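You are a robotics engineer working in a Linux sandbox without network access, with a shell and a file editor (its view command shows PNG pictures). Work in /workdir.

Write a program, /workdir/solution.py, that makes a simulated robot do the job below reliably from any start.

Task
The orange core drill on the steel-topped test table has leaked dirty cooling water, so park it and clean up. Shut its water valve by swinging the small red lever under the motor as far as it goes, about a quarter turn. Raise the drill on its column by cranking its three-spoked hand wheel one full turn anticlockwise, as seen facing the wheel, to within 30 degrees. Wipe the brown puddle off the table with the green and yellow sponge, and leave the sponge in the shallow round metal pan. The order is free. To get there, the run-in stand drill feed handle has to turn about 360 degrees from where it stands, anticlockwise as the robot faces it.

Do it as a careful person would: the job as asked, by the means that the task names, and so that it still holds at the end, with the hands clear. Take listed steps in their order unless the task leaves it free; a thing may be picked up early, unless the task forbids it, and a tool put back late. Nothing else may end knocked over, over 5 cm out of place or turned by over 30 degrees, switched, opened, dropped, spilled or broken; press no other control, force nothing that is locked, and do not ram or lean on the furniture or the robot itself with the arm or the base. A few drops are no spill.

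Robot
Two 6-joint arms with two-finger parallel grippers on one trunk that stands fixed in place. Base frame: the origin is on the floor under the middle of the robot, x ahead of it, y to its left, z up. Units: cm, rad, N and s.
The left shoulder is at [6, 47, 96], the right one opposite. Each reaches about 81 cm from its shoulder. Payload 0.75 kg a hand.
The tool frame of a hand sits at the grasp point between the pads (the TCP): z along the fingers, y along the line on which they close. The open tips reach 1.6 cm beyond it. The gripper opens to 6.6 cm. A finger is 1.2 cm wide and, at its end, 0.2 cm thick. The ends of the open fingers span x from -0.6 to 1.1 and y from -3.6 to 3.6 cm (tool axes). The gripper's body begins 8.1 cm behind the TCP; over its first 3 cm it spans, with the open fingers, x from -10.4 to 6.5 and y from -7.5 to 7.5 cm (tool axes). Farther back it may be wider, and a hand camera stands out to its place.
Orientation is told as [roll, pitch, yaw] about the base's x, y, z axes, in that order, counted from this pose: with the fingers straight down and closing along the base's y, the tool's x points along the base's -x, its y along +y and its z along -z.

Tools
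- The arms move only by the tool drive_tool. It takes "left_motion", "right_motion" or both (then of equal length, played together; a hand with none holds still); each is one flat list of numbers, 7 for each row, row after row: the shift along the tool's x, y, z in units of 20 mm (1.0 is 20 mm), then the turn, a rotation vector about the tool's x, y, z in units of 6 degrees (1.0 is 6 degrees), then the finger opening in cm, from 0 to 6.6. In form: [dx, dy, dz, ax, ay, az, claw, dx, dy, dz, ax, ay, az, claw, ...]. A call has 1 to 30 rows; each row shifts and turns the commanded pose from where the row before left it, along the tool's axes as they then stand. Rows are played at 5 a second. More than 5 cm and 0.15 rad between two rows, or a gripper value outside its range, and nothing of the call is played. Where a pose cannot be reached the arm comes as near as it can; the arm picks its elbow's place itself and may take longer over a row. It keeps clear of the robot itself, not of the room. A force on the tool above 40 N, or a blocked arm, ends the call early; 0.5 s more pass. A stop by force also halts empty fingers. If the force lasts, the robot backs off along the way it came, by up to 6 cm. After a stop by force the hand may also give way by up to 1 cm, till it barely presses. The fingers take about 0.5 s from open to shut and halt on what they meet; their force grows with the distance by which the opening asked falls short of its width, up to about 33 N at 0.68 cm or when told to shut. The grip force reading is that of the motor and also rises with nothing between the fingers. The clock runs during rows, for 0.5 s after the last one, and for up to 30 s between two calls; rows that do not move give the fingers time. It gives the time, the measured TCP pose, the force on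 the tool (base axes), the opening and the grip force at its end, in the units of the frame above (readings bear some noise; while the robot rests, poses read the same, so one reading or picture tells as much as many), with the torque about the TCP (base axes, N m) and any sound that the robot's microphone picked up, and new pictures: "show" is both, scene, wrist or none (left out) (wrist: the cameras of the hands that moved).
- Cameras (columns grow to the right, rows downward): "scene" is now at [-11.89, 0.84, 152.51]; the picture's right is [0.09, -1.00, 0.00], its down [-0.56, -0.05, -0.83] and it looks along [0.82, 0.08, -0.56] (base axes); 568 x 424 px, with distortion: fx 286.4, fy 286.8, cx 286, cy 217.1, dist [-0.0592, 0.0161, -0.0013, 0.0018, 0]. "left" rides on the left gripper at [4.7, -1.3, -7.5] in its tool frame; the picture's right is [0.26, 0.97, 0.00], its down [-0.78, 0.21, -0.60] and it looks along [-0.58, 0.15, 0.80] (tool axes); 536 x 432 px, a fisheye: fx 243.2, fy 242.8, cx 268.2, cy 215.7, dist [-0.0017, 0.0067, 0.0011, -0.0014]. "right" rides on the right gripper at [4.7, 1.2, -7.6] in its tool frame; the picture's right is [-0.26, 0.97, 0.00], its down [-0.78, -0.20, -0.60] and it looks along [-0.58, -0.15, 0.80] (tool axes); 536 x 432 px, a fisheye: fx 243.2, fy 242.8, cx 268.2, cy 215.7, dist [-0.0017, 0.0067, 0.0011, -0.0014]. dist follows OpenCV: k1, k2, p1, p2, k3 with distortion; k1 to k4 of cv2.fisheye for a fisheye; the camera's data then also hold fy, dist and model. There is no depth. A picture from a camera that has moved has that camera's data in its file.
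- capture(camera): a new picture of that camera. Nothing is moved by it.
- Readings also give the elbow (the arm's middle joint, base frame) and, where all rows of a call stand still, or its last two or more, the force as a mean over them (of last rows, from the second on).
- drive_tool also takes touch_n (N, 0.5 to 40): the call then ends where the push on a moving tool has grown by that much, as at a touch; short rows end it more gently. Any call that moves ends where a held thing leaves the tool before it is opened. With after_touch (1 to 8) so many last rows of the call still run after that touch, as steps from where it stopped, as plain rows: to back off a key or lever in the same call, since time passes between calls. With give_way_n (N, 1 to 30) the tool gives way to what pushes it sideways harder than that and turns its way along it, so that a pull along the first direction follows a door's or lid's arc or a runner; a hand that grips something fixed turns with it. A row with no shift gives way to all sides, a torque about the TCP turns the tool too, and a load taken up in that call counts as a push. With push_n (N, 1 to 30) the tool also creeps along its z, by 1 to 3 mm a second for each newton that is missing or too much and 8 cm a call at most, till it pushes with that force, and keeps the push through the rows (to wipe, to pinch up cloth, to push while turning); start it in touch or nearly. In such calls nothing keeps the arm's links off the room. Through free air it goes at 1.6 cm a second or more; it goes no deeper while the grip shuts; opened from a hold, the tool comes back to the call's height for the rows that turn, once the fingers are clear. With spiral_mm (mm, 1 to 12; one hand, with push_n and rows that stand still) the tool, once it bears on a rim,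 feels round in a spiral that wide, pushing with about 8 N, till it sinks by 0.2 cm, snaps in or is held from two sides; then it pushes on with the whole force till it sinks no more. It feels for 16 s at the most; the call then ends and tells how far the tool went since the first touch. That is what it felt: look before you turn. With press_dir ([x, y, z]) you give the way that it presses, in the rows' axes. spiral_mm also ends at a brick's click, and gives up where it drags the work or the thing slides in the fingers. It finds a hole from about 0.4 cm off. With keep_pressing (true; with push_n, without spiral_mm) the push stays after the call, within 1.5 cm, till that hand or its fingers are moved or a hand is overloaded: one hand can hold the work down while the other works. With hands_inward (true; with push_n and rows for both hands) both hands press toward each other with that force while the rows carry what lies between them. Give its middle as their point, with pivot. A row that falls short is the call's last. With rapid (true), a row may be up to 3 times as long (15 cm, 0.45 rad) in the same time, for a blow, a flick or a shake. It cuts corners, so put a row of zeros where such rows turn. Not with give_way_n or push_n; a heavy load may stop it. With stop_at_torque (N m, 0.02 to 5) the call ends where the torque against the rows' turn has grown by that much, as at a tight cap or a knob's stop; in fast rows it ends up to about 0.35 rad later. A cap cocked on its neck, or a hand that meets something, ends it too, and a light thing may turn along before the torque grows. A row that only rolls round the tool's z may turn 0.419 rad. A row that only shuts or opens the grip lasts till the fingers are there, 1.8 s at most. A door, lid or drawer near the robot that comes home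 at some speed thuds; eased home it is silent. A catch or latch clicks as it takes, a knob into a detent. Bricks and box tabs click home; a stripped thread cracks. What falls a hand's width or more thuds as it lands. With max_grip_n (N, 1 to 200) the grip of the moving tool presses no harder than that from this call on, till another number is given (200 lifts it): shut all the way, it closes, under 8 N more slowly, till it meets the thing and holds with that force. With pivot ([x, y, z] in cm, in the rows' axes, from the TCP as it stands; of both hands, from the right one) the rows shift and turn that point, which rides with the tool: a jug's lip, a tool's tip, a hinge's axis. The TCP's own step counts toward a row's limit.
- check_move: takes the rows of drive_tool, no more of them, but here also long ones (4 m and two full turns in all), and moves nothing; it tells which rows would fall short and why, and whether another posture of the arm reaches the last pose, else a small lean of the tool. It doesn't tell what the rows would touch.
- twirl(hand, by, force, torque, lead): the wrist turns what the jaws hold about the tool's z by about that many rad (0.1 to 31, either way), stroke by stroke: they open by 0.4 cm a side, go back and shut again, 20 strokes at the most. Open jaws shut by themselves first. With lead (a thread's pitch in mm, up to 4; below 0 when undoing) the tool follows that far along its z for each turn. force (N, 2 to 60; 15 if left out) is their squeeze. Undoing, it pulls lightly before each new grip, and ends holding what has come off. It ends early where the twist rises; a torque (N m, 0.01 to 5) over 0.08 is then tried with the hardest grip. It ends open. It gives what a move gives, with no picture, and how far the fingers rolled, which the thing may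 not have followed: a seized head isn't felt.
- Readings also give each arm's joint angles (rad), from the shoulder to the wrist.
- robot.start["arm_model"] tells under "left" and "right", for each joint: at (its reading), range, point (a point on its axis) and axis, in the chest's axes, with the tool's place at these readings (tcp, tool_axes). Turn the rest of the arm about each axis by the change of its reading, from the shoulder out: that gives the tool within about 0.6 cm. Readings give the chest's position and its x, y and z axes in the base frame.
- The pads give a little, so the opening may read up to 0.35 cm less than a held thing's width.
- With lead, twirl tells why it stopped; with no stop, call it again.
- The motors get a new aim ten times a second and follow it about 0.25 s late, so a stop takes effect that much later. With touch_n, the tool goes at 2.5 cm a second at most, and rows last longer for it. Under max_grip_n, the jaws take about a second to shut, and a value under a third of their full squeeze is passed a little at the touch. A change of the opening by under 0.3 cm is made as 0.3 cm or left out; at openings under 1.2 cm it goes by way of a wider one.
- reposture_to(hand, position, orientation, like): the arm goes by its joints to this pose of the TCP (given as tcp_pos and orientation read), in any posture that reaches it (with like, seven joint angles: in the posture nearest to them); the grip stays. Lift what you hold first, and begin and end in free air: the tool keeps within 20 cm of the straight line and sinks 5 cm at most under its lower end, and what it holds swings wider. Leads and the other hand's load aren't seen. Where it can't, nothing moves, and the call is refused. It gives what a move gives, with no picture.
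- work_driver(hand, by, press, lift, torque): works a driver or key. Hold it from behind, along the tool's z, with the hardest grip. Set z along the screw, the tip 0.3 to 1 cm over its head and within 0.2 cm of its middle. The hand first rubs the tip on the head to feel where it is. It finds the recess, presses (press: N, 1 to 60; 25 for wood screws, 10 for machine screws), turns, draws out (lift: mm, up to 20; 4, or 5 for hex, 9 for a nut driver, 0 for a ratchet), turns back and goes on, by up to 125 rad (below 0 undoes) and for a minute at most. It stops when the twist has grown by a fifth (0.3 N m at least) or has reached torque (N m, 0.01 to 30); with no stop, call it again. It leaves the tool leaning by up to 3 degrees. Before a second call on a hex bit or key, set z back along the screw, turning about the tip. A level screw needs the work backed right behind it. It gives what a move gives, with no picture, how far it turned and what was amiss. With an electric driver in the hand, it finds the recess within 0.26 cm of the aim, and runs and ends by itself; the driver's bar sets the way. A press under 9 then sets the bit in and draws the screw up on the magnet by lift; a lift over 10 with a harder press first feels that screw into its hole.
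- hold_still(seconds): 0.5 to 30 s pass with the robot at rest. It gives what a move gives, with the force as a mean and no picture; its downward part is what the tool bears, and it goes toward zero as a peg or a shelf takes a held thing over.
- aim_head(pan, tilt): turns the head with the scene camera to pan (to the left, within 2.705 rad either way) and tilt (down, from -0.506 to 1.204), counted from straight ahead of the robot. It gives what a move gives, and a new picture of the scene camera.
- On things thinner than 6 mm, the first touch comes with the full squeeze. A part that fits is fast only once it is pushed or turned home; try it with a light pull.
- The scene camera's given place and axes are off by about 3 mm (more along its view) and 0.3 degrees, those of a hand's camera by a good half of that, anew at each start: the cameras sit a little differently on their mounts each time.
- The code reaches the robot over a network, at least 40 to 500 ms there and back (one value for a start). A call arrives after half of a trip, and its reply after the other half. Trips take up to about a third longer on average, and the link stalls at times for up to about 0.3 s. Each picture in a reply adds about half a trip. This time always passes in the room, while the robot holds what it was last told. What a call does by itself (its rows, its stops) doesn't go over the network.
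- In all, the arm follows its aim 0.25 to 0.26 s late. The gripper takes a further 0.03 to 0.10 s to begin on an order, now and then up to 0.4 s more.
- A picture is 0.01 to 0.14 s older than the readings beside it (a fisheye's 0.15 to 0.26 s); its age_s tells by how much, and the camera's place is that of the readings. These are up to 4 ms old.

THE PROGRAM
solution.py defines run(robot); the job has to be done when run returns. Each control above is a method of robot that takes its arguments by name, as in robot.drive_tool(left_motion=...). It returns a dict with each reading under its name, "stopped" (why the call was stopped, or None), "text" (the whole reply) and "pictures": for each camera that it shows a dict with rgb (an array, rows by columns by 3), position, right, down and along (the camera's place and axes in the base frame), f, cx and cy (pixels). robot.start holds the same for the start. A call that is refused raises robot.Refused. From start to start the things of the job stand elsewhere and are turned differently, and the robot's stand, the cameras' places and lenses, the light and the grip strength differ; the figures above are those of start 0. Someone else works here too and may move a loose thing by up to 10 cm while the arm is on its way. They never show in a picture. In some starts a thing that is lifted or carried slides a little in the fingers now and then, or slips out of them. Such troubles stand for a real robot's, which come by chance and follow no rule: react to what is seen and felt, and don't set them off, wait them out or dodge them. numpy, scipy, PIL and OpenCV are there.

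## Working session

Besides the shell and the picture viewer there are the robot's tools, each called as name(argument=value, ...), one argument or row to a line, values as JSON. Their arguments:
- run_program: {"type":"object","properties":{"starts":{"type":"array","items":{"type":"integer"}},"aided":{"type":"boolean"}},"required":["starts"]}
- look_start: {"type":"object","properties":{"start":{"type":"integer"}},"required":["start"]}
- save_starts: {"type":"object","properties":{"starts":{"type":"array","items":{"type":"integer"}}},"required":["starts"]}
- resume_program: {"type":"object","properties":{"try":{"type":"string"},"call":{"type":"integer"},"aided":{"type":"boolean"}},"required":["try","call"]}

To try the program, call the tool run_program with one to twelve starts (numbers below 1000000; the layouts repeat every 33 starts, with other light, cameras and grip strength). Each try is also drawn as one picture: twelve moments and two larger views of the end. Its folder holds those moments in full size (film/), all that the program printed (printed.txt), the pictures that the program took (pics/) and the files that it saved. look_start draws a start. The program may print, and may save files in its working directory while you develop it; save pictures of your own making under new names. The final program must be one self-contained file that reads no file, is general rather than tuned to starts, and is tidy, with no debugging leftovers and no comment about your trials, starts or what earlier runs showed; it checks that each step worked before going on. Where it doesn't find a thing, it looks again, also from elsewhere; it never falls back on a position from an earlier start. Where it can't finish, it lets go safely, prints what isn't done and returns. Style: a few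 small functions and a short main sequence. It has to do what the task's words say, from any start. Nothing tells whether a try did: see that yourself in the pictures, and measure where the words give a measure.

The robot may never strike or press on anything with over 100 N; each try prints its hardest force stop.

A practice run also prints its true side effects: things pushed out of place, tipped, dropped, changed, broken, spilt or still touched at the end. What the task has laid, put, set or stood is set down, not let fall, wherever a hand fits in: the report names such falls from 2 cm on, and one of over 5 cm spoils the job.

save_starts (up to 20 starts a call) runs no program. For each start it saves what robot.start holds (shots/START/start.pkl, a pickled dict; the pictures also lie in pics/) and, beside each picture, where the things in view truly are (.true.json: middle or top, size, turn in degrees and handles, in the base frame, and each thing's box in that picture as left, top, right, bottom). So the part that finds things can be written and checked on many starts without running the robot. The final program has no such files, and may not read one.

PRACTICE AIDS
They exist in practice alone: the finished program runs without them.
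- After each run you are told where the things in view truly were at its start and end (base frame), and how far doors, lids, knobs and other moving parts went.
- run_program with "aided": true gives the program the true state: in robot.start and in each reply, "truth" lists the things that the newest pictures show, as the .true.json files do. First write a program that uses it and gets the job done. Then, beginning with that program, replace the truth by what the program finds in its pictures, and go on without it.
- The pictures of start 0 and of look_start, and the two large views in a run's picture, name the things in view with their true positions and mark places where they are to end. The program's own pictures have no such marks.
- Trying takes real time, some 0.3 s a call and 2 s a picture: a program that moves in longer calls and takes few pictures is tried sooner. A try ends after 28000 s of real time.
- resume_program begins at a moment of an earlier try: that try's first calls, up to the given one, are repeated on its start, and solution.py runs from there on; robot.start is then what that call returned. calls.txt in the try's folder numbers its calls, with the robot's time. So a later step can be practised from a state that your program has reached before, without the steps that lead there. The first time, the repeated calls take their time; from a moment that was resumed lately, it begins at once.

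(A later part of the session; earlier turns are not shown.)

View /workdir/pics/m0.png

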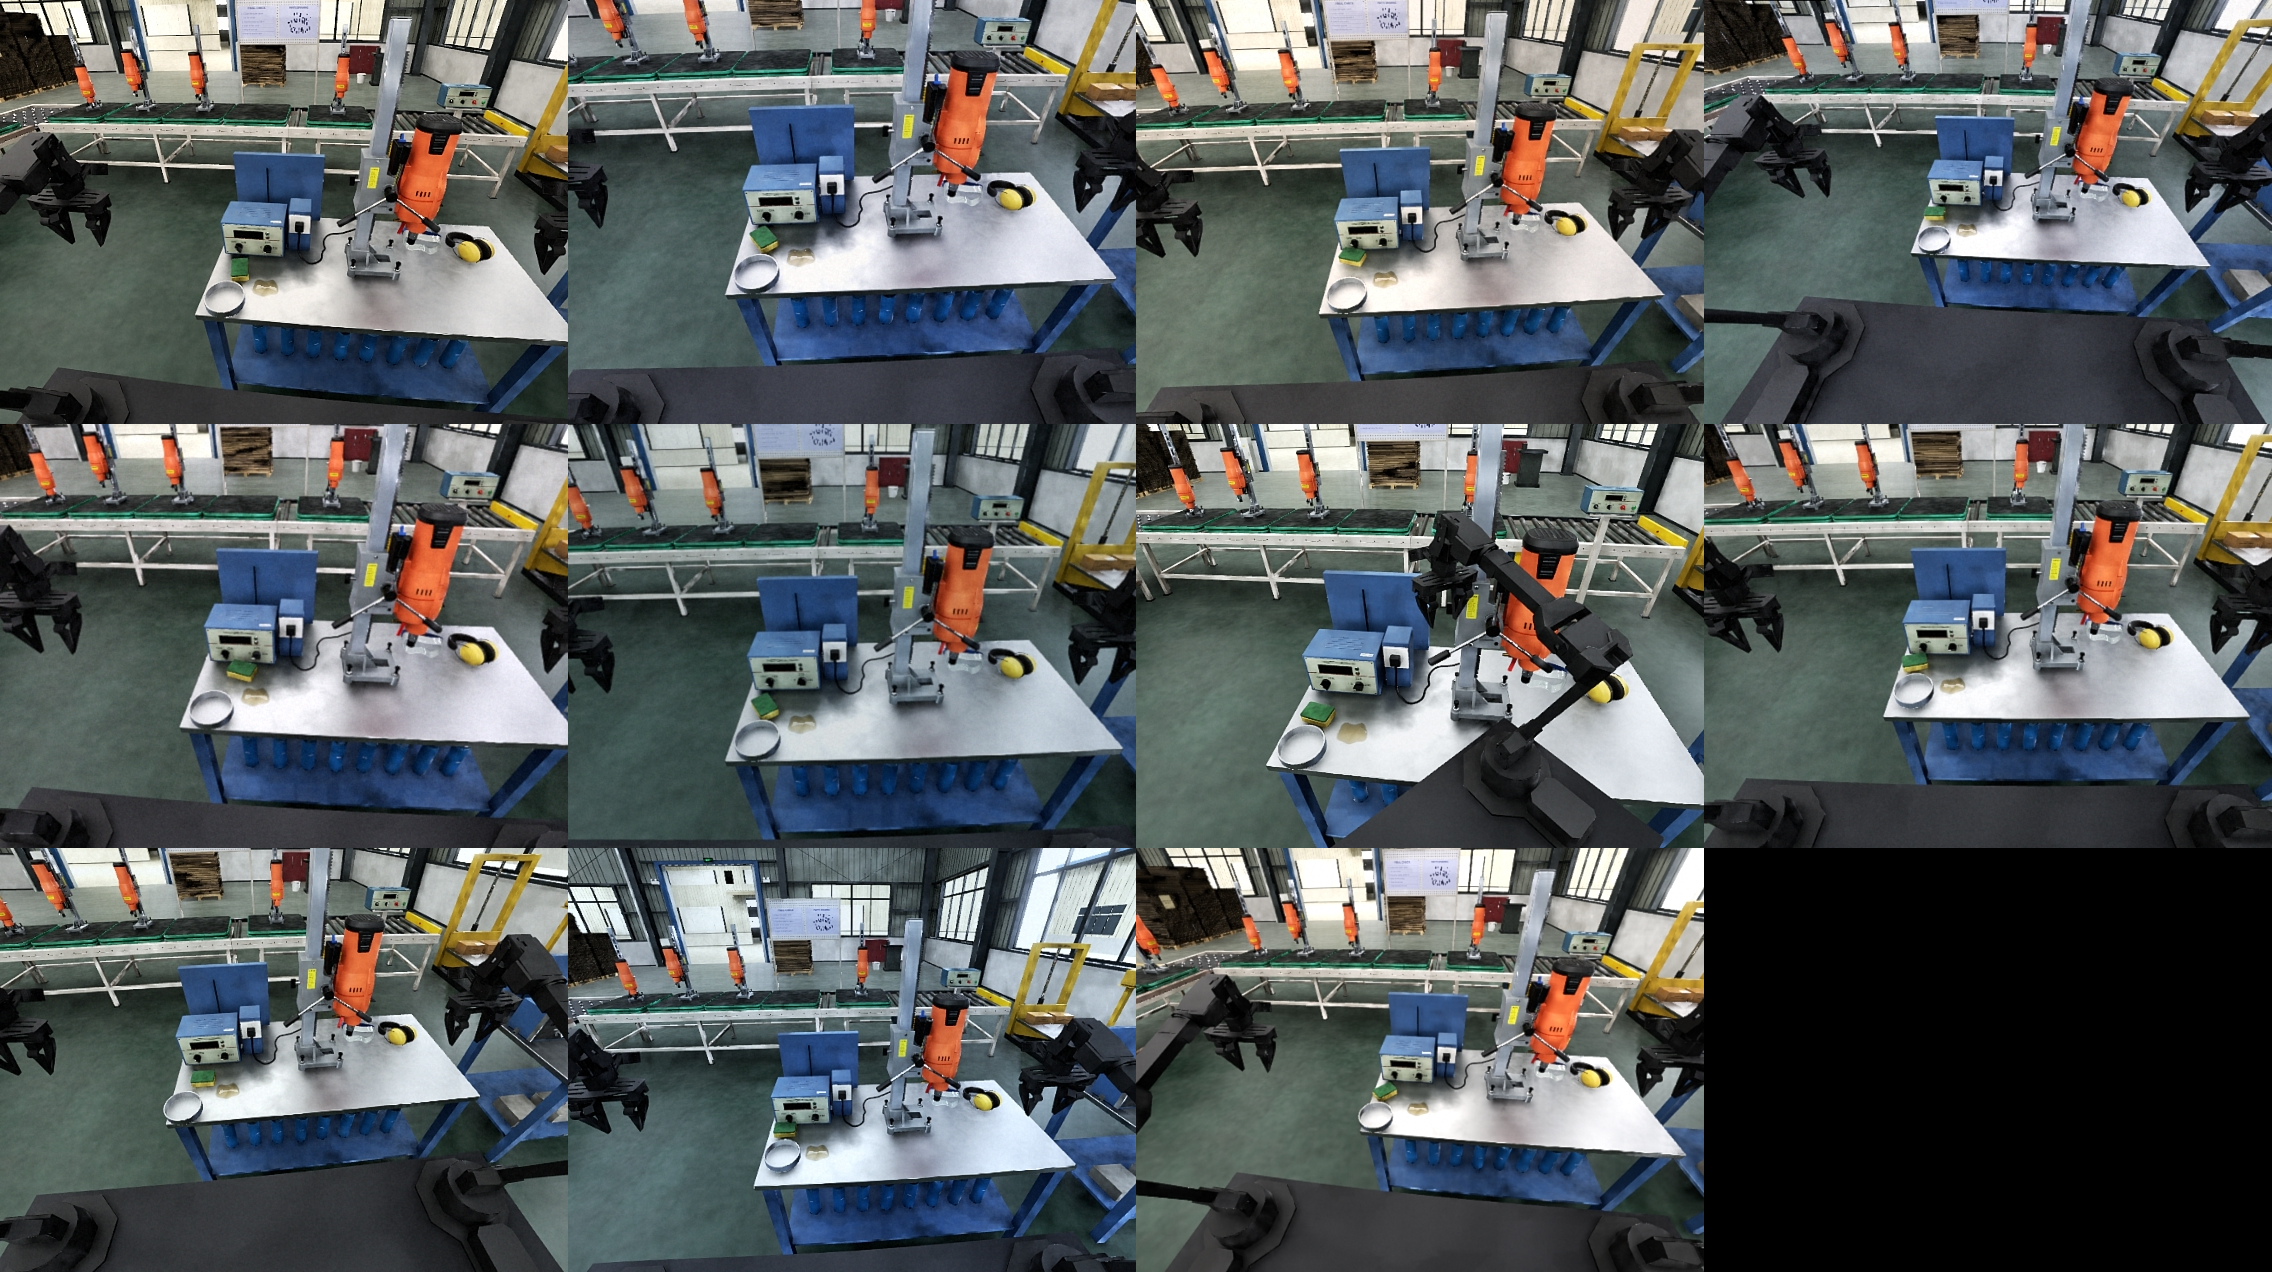

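```bash
cd /workdir; python3 -c "
from PIL import Image
im=Image.open('shots/0/pics/000_scene.png').crop((190,90,510,340)).resize((1600,1250),Image.BICUBIC); im.save('pics/z0.png')
W=Image.new('RGB',(1136*2,848))
W.paste(Image.open('shots/6/pics/000_scene.png').resize((1136,848),Image.BICUBIC),(0,0))
W.paste(Image.open('shots/28/pics/000_scene.png').resize((1136,848),Image.BICUBIC),(1136,0))
W.save('pics/z1.png')
"; cat shots/6/pics/000_scene.true.json; echo; cat shots/28/pics/000_scene.true.json; echo;  cat shots/6/pics/000_right.true.json; echo; cat shots/28/pics/000_left.true.json
```

```text
{"time_s": 0.0, "things": [{"name": "run-in stand drill water valve", "centre": [25.3, -71.3, 92.1], "handles": [[25.5, -71.1, 90.8]], "moves": "turns", "axis": [-0.71, 0.71, 0.0], "pivot": [25.0, -71.7, 94.2], "now": 80.0, "shut_open": [0.0, 80.0], "box": [371, 233, 381, 247]}, {"name": "run-in stand drill feed handle", "centre": [26.2, -60.4, 108.5], "handles": [[24.0, -58.3, 123.5], [14.9, -67.4, 101.0], [33.2, -49.1, 101.0]], "moves": "turns", "axis": [0.71, -0.71, 0.0], "pivot": [32.4, -66.6, 108.5], "now": 0.1, "shut_open": [0.0, 360.0], "box": [292, 157, 417, 250]}, {"name": "sponge", "centre": [61.3, -22.1, 73.6], "corners": [[66.7, -22.1, 72.3], [63.3, -17.1, 72.3], [55.9, -22.2, 73.7], [59.3, -27.1, 72.3]], "top_z": 75.2, "box": [164, 277, 200, 304]}, {"name": "drip pan", "centre": [52.7, -13.1, 73.5], "size": [14.0, 14.0, 3.0], "yaw": -135.0, "tilt": 0, "foot_top_z": [72.0, 75.0], "box": [140, 300, 192, 346]}, {"name": "run-in stand drill carriage lock", "centre": [40.0, -59.0, 109.0], "handles": [[40.3, -58.7, 109.0]], "moves": "turns", "axis": [-0.71, -0.71, 0.0], "pivot": [39.6, -59.4, 109.0], "now": 0.0, "shut_open": [0.0, 180.0], "box": [310, 178, 316, 190]}, {"name":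 "run-in stand drill carriage", "centre": [27.4, -71.6, 110.5], "moves": "slides", "axis": [0.0, 0.0, 1.0], "now": -0.0, "shut_open": [0.0, 26.0], "box": [319, 103, 443, 247]}, {"name": "run-in stand drill plug", "centre": [55.7, -50.1, 86.0], "size": [3.6, 4.0, 4.3], "yaw": -135.0, "tilt": 90, "foot_top_z": [84.0, 88.0], "box": [253, 230, 265, 246]}, {"name": "run-in stand drill cord", "centre": [46.6, -67.5, 84.8], "corners": [[46.2, -78.9, 78.1], [54.9, -49.1, 78.2], [48.9, -48.3, 72.5], [33.5, -70.6, 115.0]], "top_z": 115.4, "box": [259, 239, 324, 280]}, {"name": "run-in stand drill spindle", "centre": [22.6, -76.4, 88.0], "moves": "turns", "axis": [0.0, 0.0, -1.0], "pivot": [22.6, -76.4, 89.0], "now": 0.0, "shut_open": [0.0, 360.0], "box": [385, 245, 398, 260]}]}
{"time_s": 0.0, "things": [{"name": "run-in stand drill water valve", "centre": [74.9, 35.9, 92.1], "handles": [[74.7, 36.1, 90.8]], "moves": "turns", "axis": [-0.71, -0.71, 0.0], "pivot": [75.2, 35.6, 94.2], "now": 80.0, "shut_open": [0.0, 80.0], "box": [335, 175, 341, 188]}, {"name": "run-in stand drill feed handle", "centre": [63.9, 36.8, 108.5], "handles": [[61.8, 34.6, 123.5], [71.0, 25.5, 101.0], [52.6, 43.8, 101.0]], "moves": "turns", "axis": [0.71, 0.71, 0.0], "pivot": [70.1, 43.0, 108.5], "now": 0.1, "shut_open": [0.0, 360.0], "box": [281, 97, 374, 192]}, {"name": "sponge", "centre": [24.1, 76.2, 73.6], "corners": [[23.9, 81.5, 73.7], [19.0, 78.0, 72.3], [24.4, 70.8, 72.3], [29.2, 74.3, 72.3]], "top_z": 75.2, "box": [156, 249, 187, 270]}, {"name": "drip pan", "centre": [16.6, 63.3, 73.5], "size": [14.0, 14.0, 3.0], "yaw": -45.0, "tilt": 0, "foot_top_z": [72.0, 75.0], "box": [165, 271, 202, 283]}, {"name": "run-in stand drill carriage lock", "centre": [62.5, 50.6, 109.0], "handles": [[62.2, 50.9, 109.0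]], "moves": "turns", "axis": [0.71, -0.71, 0.0], "pivot": [62.9, 50.2, 109.0], "now": 0.0, "shut_open": [0.0, 180.0], "box": [283, 138, 294, 149]}, {"name": "run-in stand drill plug", "centre": [53.6, 66.3, 86.0], "size": [3.6, 4.0, 4.3], "yaw": -45.0, "tilt": 90, "foot_top_z": [84.0, 88.0], "box": [235, 194, 246, 208]}, {"name": "run-in stand drill switch", "centre": [71.7, 41.8, 123.3], "handles": [[72.1, 42.1, 124.4]], "moves": "turns", "axis": [0.71, -0.71, 0.0], "pivot": [71.6, 41.6, 122.7], "now": -25.0, "shut_open": [-25.0, 25.0], "box": [323, 90, 332, 99]}]}
{"time_s": 0.0, "things": [{"name": "run-in stand drill water valve", "centre": [25.3, -71.3, 92.1], "handles": [[25.5, -71.1, 90.8]], "moves": "turns", "axis": [-0.71, 0.71, 0.0], "pivot": [25.0, -71.7, 94.2], "now": 80.0, "shut_open": [0.0, 80.0], "box": [82, 127, 104, 143]}, {"name": "run-in stand drill feed handle", "centre": [26.2, -60.4, 108.5], "handles": [[24.0, -58.3, 123.5], [14.9, -67.4, 101.0], [33.2, -49.1, 101.0]], "moves": "turns", "axis": [0.71, -0.71, 0.0], "pivot": [32.4, -66.6, 108.5], "now": 0.1, "shut_open": [0.0, 360.0], "box": [-10, -10, 273, 229]}, {"name": "sponge", "centre": [61.3, -22.1, 73.6], "corners": [[66.7, -22.1, 72.3], [63.3, -17.1, 72.3], [55.9, -22.2, 73.7], [59.3, -27.1, 72.3]], "top_z": 75.2}, {"name": "drip pan", "centre": [52.7, -13.1, 73.5], "size": [14.0, 14.0, 3.0], "yaw": -135.0, "tilt": 0, "foot_top_z": [72.0, 75.0], "box": [382, 113, 438, 161]}, {"name": "run-in stand drill carriage lock", "centre": [40.0, -59.0, 109.0], "handles": [[40.3, -58.7, 109.0]], "moves": "turns", "axis": [-0.71, -0.71, 0.0], "pivot": [39.6, -59.4, 109.0], "now": 0.0, "shut_open": [0.0, 180.0]}, {"name": "run-in stand drill carriage", "centre": [27.4, -71.6, 110.5], "moves": "slides", "axis":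 [0.0, 0.0, 1.0], "now": -0.0, "shut_open": [0.0, 26.0], "box": [1, 64, 201, 425]}, {"name": "run-in stand drill plug", "centre": [55.7, -50.1, 86.0], "size": [3.6, 4.0, 4.3], "yaw": -135.0, "tilt": 90, "foot_top_z": [84.0, 88.0], "box": [271, 209, 293, 234]}, {"name": "run-in stand drill cord", "centre": [46.6, -67.5, 84.8], "corners": [[46.2, -78.9, 78.1], [54.9, -49.1, 78.2], [48.9, -48.3, 72.5], [33.5, -70.6, 115.0]], "top_z": 115.4, "box": [194, 159, 281, 212]}, {"name": "run-in stand drill spindle", "centre": [22.6, -76.4, 88.0], "moves": "turns", "axis": [0.0, 0.0, -1.0], "pivot": [22.6, -76.4, 89.0], "now": 0.0, "shut_open": [0.0, 360.0], "box": [73, 110, 97, 136]}]}
{"time_s": 0.0, "things": [{"name": "run-in stand drill water valve", "centre": [74.9, 35.9, 92.1], "handles": [[74.7, 36.1, 90.8]], "moves": "turns", "axis": [-0.71, -0.71, 0.0], "pivot": [75.2, 35.6, 94.2], "now": 80.0, "shut_open": [0.0, 80.0], "box": [173, 283, 188, 305]}, {"name": "run-in stand drill feed handle", "centre": [63.9, 36.8, 108.5], "handles": [[61.8, 34.6, 123.5], [71.0, 25.5, 101.0], [52.6, 43.8, 101.0]], "moves": "turns", "axis": [0.71, 0.71, 0.0], "pivot": [70.1, 43.0, 108.5], "now": 0.1, "shut_open": [0.0, 360.0], "box": [70, 242, 241, 451]}, {"name": "sponge", "centre": [24.1, 76.2, 73.6], "corners": [[23.9, 81.5, 73.7], [19.0, 78.0, 72.3], [24.4, 70.8, 72.3], [29.2, 74.3, 72.3]], "top_z": 75.2, "box": [376, 68, 430, 121]}, {"name": "drip pan", "centre": [16.6, 63.3, 73.5], "size": [14.0, 14.0, 3.0], "yaw": -45.0, "tilt": 0, "foot_top_z": [72.0, 75.0], "box": [320, 2, 408, 83]}, {"name": "run-in stand drill carriage lock", "centre": [62.5, 50.6, 109.0], "handles": [[62.2, 50.9, 109.0]], "moves": "turns", "axis": [0.71, -0.71, 0.0], "pivot": [62.9, 50.2, 109.0], "now": 0.0, "shut_open":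 [0.0, 180.0], "box": [233, 340, 254, 363]}, {"name": "run-in stand drill plug", "centre": [53.6, 66.3, 86.0], "size": [3.6, 4.0, 4.3], "yaw": -45.0, "tilt": 90, "foot_top_z": [84.0, 88.0], "box": [321, 214, 343, 238]}, {"name": "run-in stand drill switch", "centre": [71.7, 41.8, 123.3], "handles": [[72.1, 42.1, 124.4]], "moves": "turns", "axis": [0.71, -0.71, 0.0], "pivot": [71.6, 41.6, 122.7], "now": -25.0, "shut_open": [-25.0, 25.0], "box": [171, 428, 194, 445]}]}
```

View /workdir/pics/z0.png

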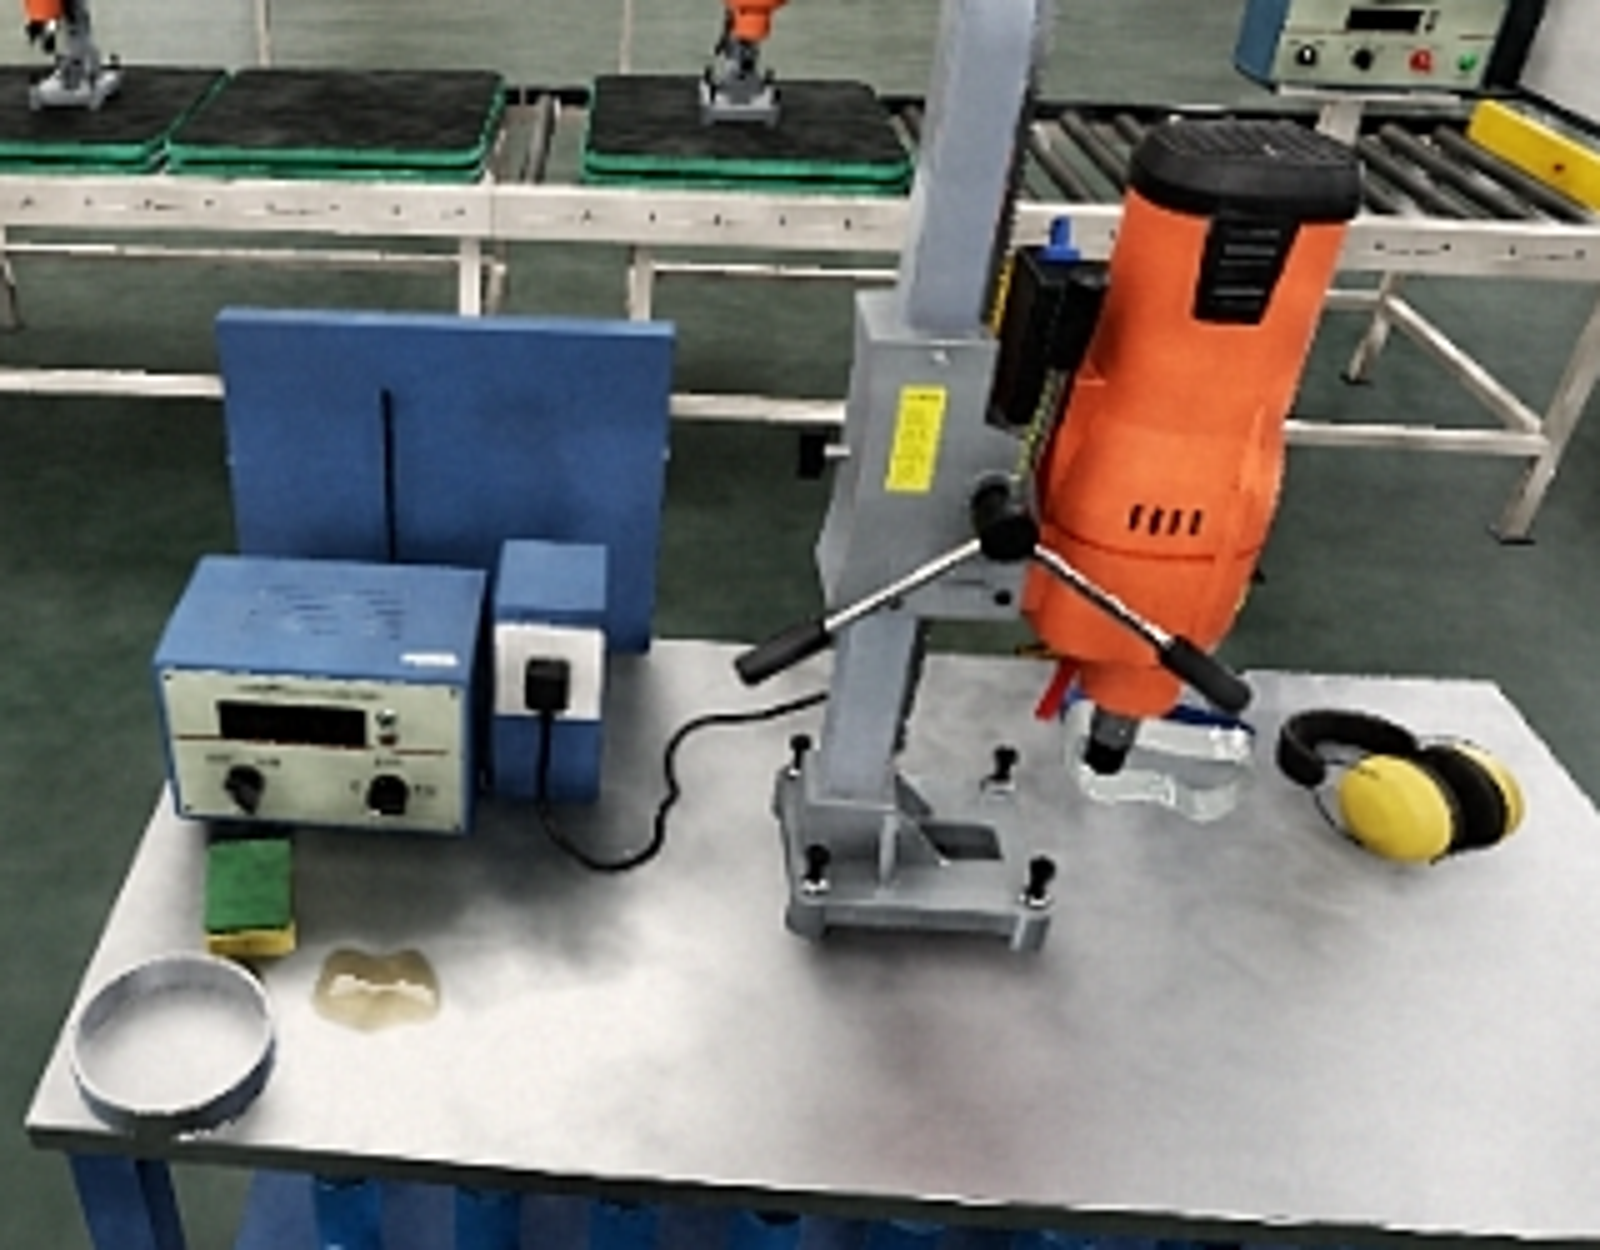

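View /workdir/pics/z1.png

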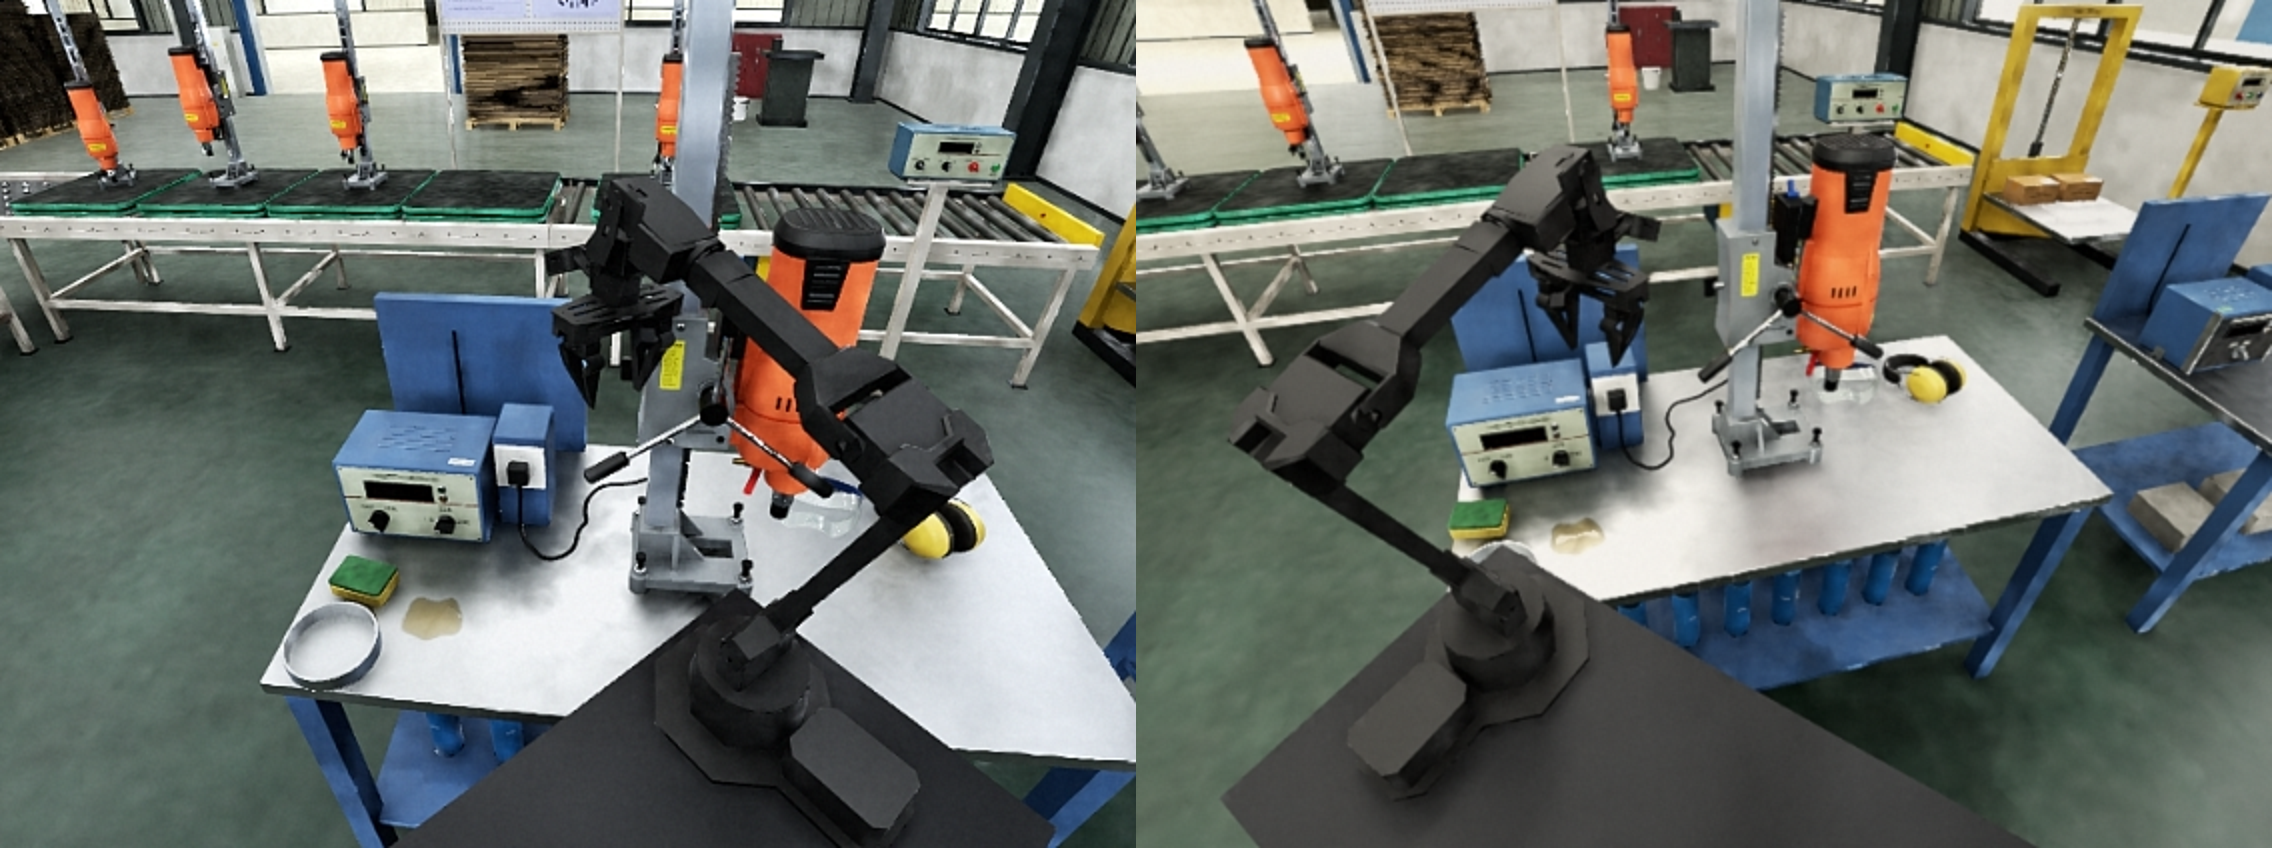

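```bash
cd /workdir; mkdir -p dev; cat > dev/truth.py <<'E'
import json,pickle,numpy as np
def things(i,cam='scene'):
    t=json.load(open(f'/workdir/shots/{i}/pics/000_{cam}.true.json'))['things']
    return {x['name'].replace('run-in stand drill ',''):x for x in t}
def start(i): return pickle.load(open(f'/workdir/shots/{i}/start.pkl','rb'))
def frame(T):
    w=T['feed handle']; a=np.array(w['axis'],float); a/=np.linalg.norm(a)
    R=np.array([a,[-a[1],a[0],0],[0,0,1]]).T
    o=np.array(w['pivot'],float); o[2]=0
    return R,o
def sponge(T):
    c=np.array(T['sponge']['corners'])[:,:2]
    e=[c[1]-c[0],c[2]-c[1]]
    l=max(e,key=np.linalg.norm)
    return np.array(T['sponge']['centre']),np.arctan2(l[1],l[0]),sorted(map(np.linalg.norm,e))
E
cd dev; python3 -c "
from truth import *
for i in range(33):
    T=things(i); R,o=frame(T); c,yaw,d=sponge(T)
    sh=np.array([6,47 if i!=6 else -47])
    r=c[:2]-sh; rad=np.arctan2(r[1],r[0])
    fy=np.arctan2(R[1,0],R[0,0])
    print(i,'o',o[:2],'sp_loc',np.round((c-o)@R,1)[:2],'yaw_loc %4.0f'%((np.degrees(yaw-fy)+90)%180-90),'pan_loc',np.round((np.array(T['drip pan']['centre'])-o)@R,1)[:2],'dist %.1f'%np.linalg.norm(r),'rel yaw %.0f'%((np.degrees(yaw-rad)+90)%180-90),np.round(d,1), round(start(i)['pictures']['scene']['f']),round(start(i)['pictures']['left']['f']))
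"
```

```text
0 o [ 75.  -24.2] sp_loc [-9.1 50.1] yaw_loc   12 pan_loc [-23.5  52.2] dist 63.5 rel yaw 31 [5.9 9. ] 286 243
1 o [ 75.  -24.2] sp_loc [-8.4 52.5] yaw_loc   37 pan_loc [-23.5  52.2] dist 63.4 rel yaw 54 [6. 9.] 316 243
2 o [ 75.  -29.2] sp_loc [-4.4 53. ] yaw_loc   72 pan_loc [-23.5  52.2] dist 68.6 rel yaw -88 [6.  8.9] 276 243
3 o [ 75.  -24.2] sp_loc [-7.2 55.5] yaw_loc  -87 pan_loc [-23.5  52.2] dist 63.8 rel yaw -73 [6. 9.] 234 243
4 o [ 75.  -24.2] sp_loc [-4.9 45.4] yaw_loc   74 pan_loc [-23.5  52.2] dist 69.1 rel yaw -84 [6.  8.9] 313 243
5 o [ 75.  -24.2] sp_loc [-9.3 52.9] yaw_loc   35 pan_loc [-23.5  52.2] dist 62.4 rel yaw 52 [6. 9.] 312 243
6 o [ 32.4 -66.6] sp_loc [-11.   51.9] yaw_loc   80 pan_loc [-23.5  52.2] dist 60.6 rel yaw 10 [6. 9.] 316 243
7 o [ 75.  -24.2] sp_loc [-5.3 55.1] yaw_loc  -74 pan_loc [-19.7  52.5] dist 65.7 rel yaw -60 [6.  8.9] 290 243
8 o [ 75.  -24.2] sp_loc [-9.5 49.3] yaw_loc  -90 pan_loc [-24.  55.] dist 63.4 rel yaw -70 [6. 9.] 259 243
9 o [ 75.  -29.2] sp_loc [-3.5 53.8] yaw_loc  -88 pan_loc [-17.6  52.6] dist 69.2 rel yaw -69 [5.9 9. ] 251 243
10 o [ 75.  -29.2] sp_loc [-8.6 55.4] yaw_loc  -45 pan_loc [-23.2  55.9] dist 63.9 rel yaw -26 [6. 9.] 245 243
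11 o [ 75.  -24.2] sp_loc [-7.  58.4] yaw_loc    1 pan_loc [-23.1  54.7] dist 63.3 rel yaw 13 [6.  8.9] 316 243
12 o [ 70.  -24.2] sp_loc [-8.5 52.5] yaw_loc  -16 pan_loc [-23.5  52.2] dist 58.6 rel yaw 3 [6.  8.9] 244 243
13 o [ 70.  -24.2] sp_loc [-8.4 52.9] yaw_loc  -58 pan_loc [-23.5  52.2] dist 58.5 rel yaw -40 [5.9 9. ] 257 243
14 o [ 75.  -24.2] sp_loc [-7.  54.5] yaw_loc  -48 pan_loc [-23.5  52.2] dist 64.2 rel yaw -33 [5.9 8.9] 237 243
15 o [ 75.  -24.2] sp_loc [-4.7 54.8] yaw_loc   74 pan_loc [-23.5  52.2] dist 66.4 rel yaw 88 [5.9 9. ] 261 243
16 o [ 75.  -24.2] sp_loc [-7.2 53.8] yaw_loc   35 pan_loc [-23.5  52.2] dist 64.2 rel yaw 50 [6. 9.] 313 243
17 o [ 75.  -24.2] sp_loc [-9.8 53.9] yaw_loc   76 pan_loc [-23.5  52.2] dist 61.7 rel yaw -87 [6.1 8.9] 256 243
18 o [ 75.  -19.2] sp_loc [-9.1 55.8] yaw_loc  -84 pan_loc [-23.5  52.2] dist 60.8 rel yaw -74 [5.9 8.9] 280 243
19 o [ 75.  -19.2] sp_loc [-7.4 54.3] yaw_loc   67 pan_loc [-23.2  55.2] dist 62.7 rel yaw 78 [6.  8.9] 237 243
20 o [ 80.  -24.2] sp_loc [-6.2 51.9] yaw_loc   -1 pan_loc [-23.5  52.2] dist 70.5 rel yaw 15 [6.  8.9] 287 243
21 o [ 75.  -24.2] sp_loc [-4.6 55.9] yaw_loc  -76 pan_loc [-20.8  55.4] dist 66.2 rel yaw -63 [6.1 8.9] 265 243
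22 o [ 75.  -24.2] sp_loc [-5.2 53.1] yaw_loc  -84 pan_loc [-23.5  52.2] dist 66.3 rel yaw -68 [6. 9.] 278 243
23 o [ 75.  -19.2] sp_loc [-9.8 51.4] yaw_loc  -80 pan_loc [-23.5  52.2] dist 61.0 rel yaw -66 [6.  8.9] 310 243
24 o [ 75.  -24.2] sp_loc [-5.4 53.2] yaw_loc   59 pan_loc [-21.8  54.3] dist 66.1 rel yaw 74 [6. 9.] 250 243
25 o [ 75.  -24.2] sp_loc [-7.1 50.1] yaw_loc   77 pan_loc [-21.7  55.8] dist 65.4 rel yaw -84 [5.9 8.9] 245 243
26 o [ 75.  -24.2] sp_loc [-6.5 55.5] yaw_loc   20 pan_loc [-23.5  52.2] dist 64.4 rel yaw 34 [5.9 8.9] 316 243
27 o [ 75.  -24.2] sp_loc [-9.5 56.7] yaw_loc  -52 pan_loc [-23.5  52.2] dist 61.2 rel yaw -39 [6. 9.] 268 243
28 o [70.1 43. ] sp_loc [-9.1 56. ] yaw_loc   82 pan_loc [-23.5  52.2] dist 34.4 rel yaw 69 [6. 9.] 290 243
29 o [ 75.  -19.2] sp_loc [-8.7 51. ] yaw_loc  -21 pan_loc [-23.5  52.2] dist 62.2 rel yaw -7 [6. 9.] 262 243
30 o [ 80.  -24.2] sp_loc [-6.8 50. ] yaw_loc    6 pan_loc [-22.7  55.8] dist 70.5 rel yaw 24 [6. 9.] 247 243
31 o [ 75.  -24.2] sp_loc [-8.8 55.7] yaw_loc   -5 pan_loc [-23.5  53.8] dist 62.2 rel yaw 9 [6.  8.9] 312 243
32 o [ 70.  -24.2] sp_loc [-7.2 51.6] yaw_loc   84 pan_loc [-23.5  52.2] dist 60.1 rel yaw -77 [5.9 9. ] 304 243
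```

```bash
cd /workdir; cat > dev/core.py <<'E'
import numpy as np, cv2, pickle
from scipy.spatial.transform import Rotation as Rot
from PIL import Image
D=np.radians
DOWN=np.diag([-1.,1,-1])
def rx(a): return Rot.from_rotvec([a,0,0]).as_matrix()
def ry(a): return Rot.from_rotvec([0,a,0]).as_matrix()
def rz(a): return Rot.from_rotvec([0,0,a]).as_matrix()
def pose_of(r,h): return np.array(r[h+'_tcp_pos'],float), Rot.from_euler('xyz',r[h+'_orientation']).as_matrix()@DOWN
def tool(yaw,tilt,roll=0): return rz(D(yaw))@ry(np.pi-D(tilt))@rz(D(roll))
def rows_between(p0,R0,p1,R1,claw,step=3.,turn=.13):
    w=Rot.from_matrix(R0.T@R1).as_rotvec()
    n=max(1,int(np.ceil(max(np.linalg.norm(p1-p0)/step,np.linalg.norm(w)/turn))))
    rows=[];R=R0
    for i in range(n):
        rows.append([*(R.T@(p1-p0)/n/2),*(w/n/D(6)),claw]); R=R@Rot.from_rotvec(w/n).as_matrix()
    return rows
class H:
    def __init__(s,robot,h):
        s.robot=robot;s.h=h;s.r=robot.start;s.p,s.R=pose_of(s.r,h);s.claw=s.r[h+'_opening'];s.claw=min(6.6,s.claw)
    def play(s,rows,**kw):
        for i in range(0,len(rows),30):
            k=dict(kw)
            if i+30<len(rows): k.pop('show',None)
            s.r=s.robot.drive_tool(**{s.h+'_motion':[float(v) for r in rows[i:i+30] for v in r]},**k)
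            if s.r['stopped']: break
        s.rep(); return s.r
    def rep(s):
        r=s.r;p,R=pose_of(r,s.h)
        print(s.h,'t',r['clock'],'cmd',np.round(s.p,1),'err',np.round(p-s.p,2),'rot',np.round(np.degrees(Rot.from_matrix(R@s.R.T).as_rotvec()),1),'F',r[s.h+'_force'],'op',r[s.h+'_opening'],r[s.h+'_grip_force'],'q',np.round(np.degrees(r[s.h+'_joint angles'])).astype(int).tolist(),r['stopped'] or '')
    def path(s,poses,claw=None,step=3.,**kw):
        if claw is not None: s.claw=claw
        rows=[]
        for p,R in poses:
            p=np.array(p,float); R=s.R if R is None else R
            rows+=rows_between(s.p,s.R,p,R,s.claw,step); s.p,s.R=p,R
        return s.play(rows,**kw)
    def go(s,p,R=None,**kw): return s.path([(p,R)],**kw)
def truth(r):
    return {x['name'].replace('run-in stand drill ',''):x for x in (r['truth']['things'] if isinstance(r['truth'],dict) else r['truth'])}
E
cat > dev/e1.py <<'E'
def run(robot):
    print(robot.start.keys()); print(robot.start['truth'])
    R=H(robot,'right');L=H(robot,'left')
    for i in range(2): R.play([[0]*6+[6.6]]*2)
    r=R.go([42,-35,100],tool(0,60),show='both'); print(r['text']); print(r.keys())
    for i in range(2): R.play([[0]*6+[6.6]]*2)
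    R.go([52,-33,88],tool(0,65),show='both')
    R.go([62,-35,88],tool(0,65),show='both')
    R.go([50,-25,105],tool(0,60),claw=0,show='both')
    R.go([40,-45,115],tool(0,0),claw=6.6)
    L.go([55,30,100],tool(-20,10),show='both')
    L.go([58,28,88],tool(-20,10),show='both')
    L.go([60,28,82],tool(-20,20),show='both')
    L.go([52,18,88],tool(-30,0),show='both')
    L.go([40,10,120],tool(-40,0),show='scene')
    L.go([40,10,120],tool(-40,0,90),show='scene')
    L.go([40,10,120],tool(-90,90,0),show='scene')
E
cat dev/core.py dev/e1.py > solution.py
```

```text
(no output)
```

run_program(
  starts=[0],
  aided=true,
)

```text
start 0: the program ran to its end; ended at 32 s after 16 calls; force stops 0; side effects: sponge was laid on the spill, not wiped over it; picture: runs/004_start0/film.png
truly, at the start (base frame, cm): run-in stand drill water valve middle [73.3, -32.5, 92.1], turned to 80.0 degrees (shut 0.0, open 80.0); run-in stand drill feed handle middle [66.2, -24.2, 108.5], turned to 0.1 degrees (shut 0.0, open 360.0); sponge middle [65.9, 25.9, 73.6]; drip pan middle [51.5, 28.0, 73.5], turned -90.0 degrees
truly, at the end (base frame, cm): run-in stand drill water valve middle [73.3, -32.5, 92.1], turned to 80.0 degrees (shut 0.0, open 80.0); run-in stand drill feed handle middle [66.2, -24.2, 108.5], turned to 0.1 degrees (shut 0.0, open 360.0); sponge middle [65.9, 25.9, 73.6]; drip pan middle [51.5, 28.0, 73.5], turned -90.0 degrees; run-in stand drill carriage middle [75.0, -31.3, 110.5], slid to -0.0 (shut 0.0, open 26.0); run-in stand drill carriage lock middle [75.0, -13.4, 109.0], turned to 0.0 degrees (shut 0.0, open 180.0); run-in stand drill switch middle [75.3, -26.2, 123.3], turned to -25.0 degrees (shut -25.0, open 25.0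); run-in stand drill plug middle [79.8, 4.0, 86.0], turned -90.0 degrees; run-in stand volts dial middle [73.8, 16.2, 77.8], turned to 0.0 degrees (shut 0.0, open 180.0); run-in stand power switch middle [73.8, 27.9, 77.8], turned to 0.0 degrees (shut 0.0, open 90.0); run-in stand drill spindle middle [75.0, -38.0, 88.0], turned to 0.0 degrees (shut 0.0, open 360.0)
truly, parts that move: run-in stand drill water valve turns from 0 (shut) to 80 (open) degrees: 80 at the start, 80 to 80 on the way, 80 at the end; run-in stand drill feed handle turns from 0 (shut) to 360 (open) degrees: 0.1 at the start, 0.1 to 0.1 on the way, 0.1 at the end; run-in stand drill carriage slides from 0 (shut) to 260 (open) mm: -0 at the start, -0 to -0 on the way, -0 at the end; run-in stand drill spindle turns from 0 (shut) to 360 (open) degrees: 0 at the start, 0 to 0 on the way, 0 at the end; run-in stand drill carriage lock turns from 0 (shut) to 180 (open) degrees: 0 at the start, 0 to 0 on the way, 0 at the end; run-in stand drill switch turns from -25 (shut) to 25 (open) degrees: -25 at the start, -25 to -25 on the way, -25 at the end; run-in stand power switch turns from 0 (shut) to 90 (open) degrees: 0 at the start, 0 to 0 on the way, 0 at the end; run-in stand volts dial turns from 0 (shut) to 180 (open) degrees: 0 at the start, 0 to 0 on the way, 0 at the end
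t_elbow: [3.11, -48.8, 126.39]
right joints allow a turn about the tool's z of: [1.222, -4.887]
chest position: [0.01, 0.0, 96.0]
chest axes: [[1.0, 0.0, 0.0], [0.0, 1.0, 0.0], [0.0, 0.0, 1.0]]
head pan, tilt: [0.094, 0.597]
dict_keys(['stopped', 'text', 'clock', 'left_tcp_pos', 'left_orientation', 'left_force', 'left_ft_torque', 'left_opening', 'left_grip_force', 'left_joint angles', 'left_elbow', 'right_tcp_pos', 'right_orientation', 'right_force', 'right_ft_torque', 'right_opening', 'right_grip_force', 'right_joint angles', 'right_elbow', "right joints allow a turn about the tool's z of", 'chest position', 'chest axes', 'head pan, tilt', 'truth', 'pictures'])
right t 5.7 cmd [ 42. -35. 100.] err [-0.11 -0.07  0.49] rot [ 0.2 -0.6 -0.3] F [-0.5, -0.4, 4.5] op 6.6 0.0 q [33, -17, 0, 140, -87, 28, 105] 
right t 6.7 cmd [ 42. -35. 100.] err [-0.12 -0.07  0.46] rot [ 0.2 -0.6 -0.2] F [-1.3, -0.3, 3.9] op 6.6 0.1 q [33, -17, 0, 140, -87, 28, 105] 
right t 8.5 cmd [ 52. -33.  88.] err [-0.31 -0.06  0.08] rot [-0.2  0.7  0.3] F [-9.9, -3.3, 7.2] op 6.6 0.1 q [27, 19, 0, 130, -139, 38, 158] 
right t 10.1 cmd [ 62. -35.  88.] err [-0.32 -0.01  0.02] rot [-0.   0.4  0.1] F [-13.4, -2.1, 4.4] op 6.6 0.0 q [18, 29, 0, 110, -144, 27, 155] 
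right t 12.4 cmd [ 50. -25. 105.] err [ 0.16 -0.09 -1.9 ] rot [-1.6  1.5 -0.1] F [0.9, -0.8, -9.1] op 0.0 26.3 q [39, 3, 0, 111, -69, 36, 86] 
right t 15.1 cmd [ 40. -45. 115.] err [-0.07  0.09  0.14] rot [-0.1 -0.2  0.1] F [-13.8, -0.5, -12.7] op 6.59 0.1 q [4, -1, 0, 74, 0, 107, 3] 
left t 18.1 cmd [ 55.  30. 100.] err [-0.42  0.35 -0.08] rot [0.3 0.5 0.4] F [-19.9, 7.0, -4.8] op 6.6 0.0 q [19, 25, 0, 67, 0, 79, -1] 
left t 19.9 cmd [58. 28. 88.] err [0.01 0.09 0.24] rot [ 0.1 -0.4  0. ] F [6.0, -1.6, 5.8] op 6.6 0.1 q [20, 37, 0, 69, 0, 64, 0] 
left t 21.4 cmd [60. 28. 82.] err [ 0.22 -0.11  0.2 ] rot [0.2 0.  0.1] F [4.2, -1.6, 5.4] op 6.6 0.1 q [19, 41, 0, 77, 0, 43, -1] 
left t 23.1 cmd [52. 18. 88.] err [ 0.2   0.26 -0.35] rot [ 0.4 -0.1  0.1] F [-22.5, 13.8, -1.4] op 6.6 0.0 q [32, 44, 0, 58, 0, 79, 2] 
left t 25.6 cmd [ 40.  10. 120.] err [  4.52   2.99 -12.16] rot [ 0.6 -0.1  3.5] F [-7.3, 8.2, -3.8] op 6.6 0.0 q [42, 45, 0, 14, -1, 120, 5] 
left t 28.9 cmd [ 40.  10. 120.] err [  4.6    2.91 -13.02] rot [1.3 0.7 4.2] F [-1.7, 0.7, -2.0] op 6.6 0.1 q [42, 45, 0, 18, -1, 119, -85] 
left t 32.3 cmd [ 40.  10. 120.] err [  4.73   3.05 -12.83] rot [1.3 0.3 3.8] F [9.5, -3.4, 0.8] op 6.6 0.1 q [21, 17, 0, 105, 102, 69, -123]
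```

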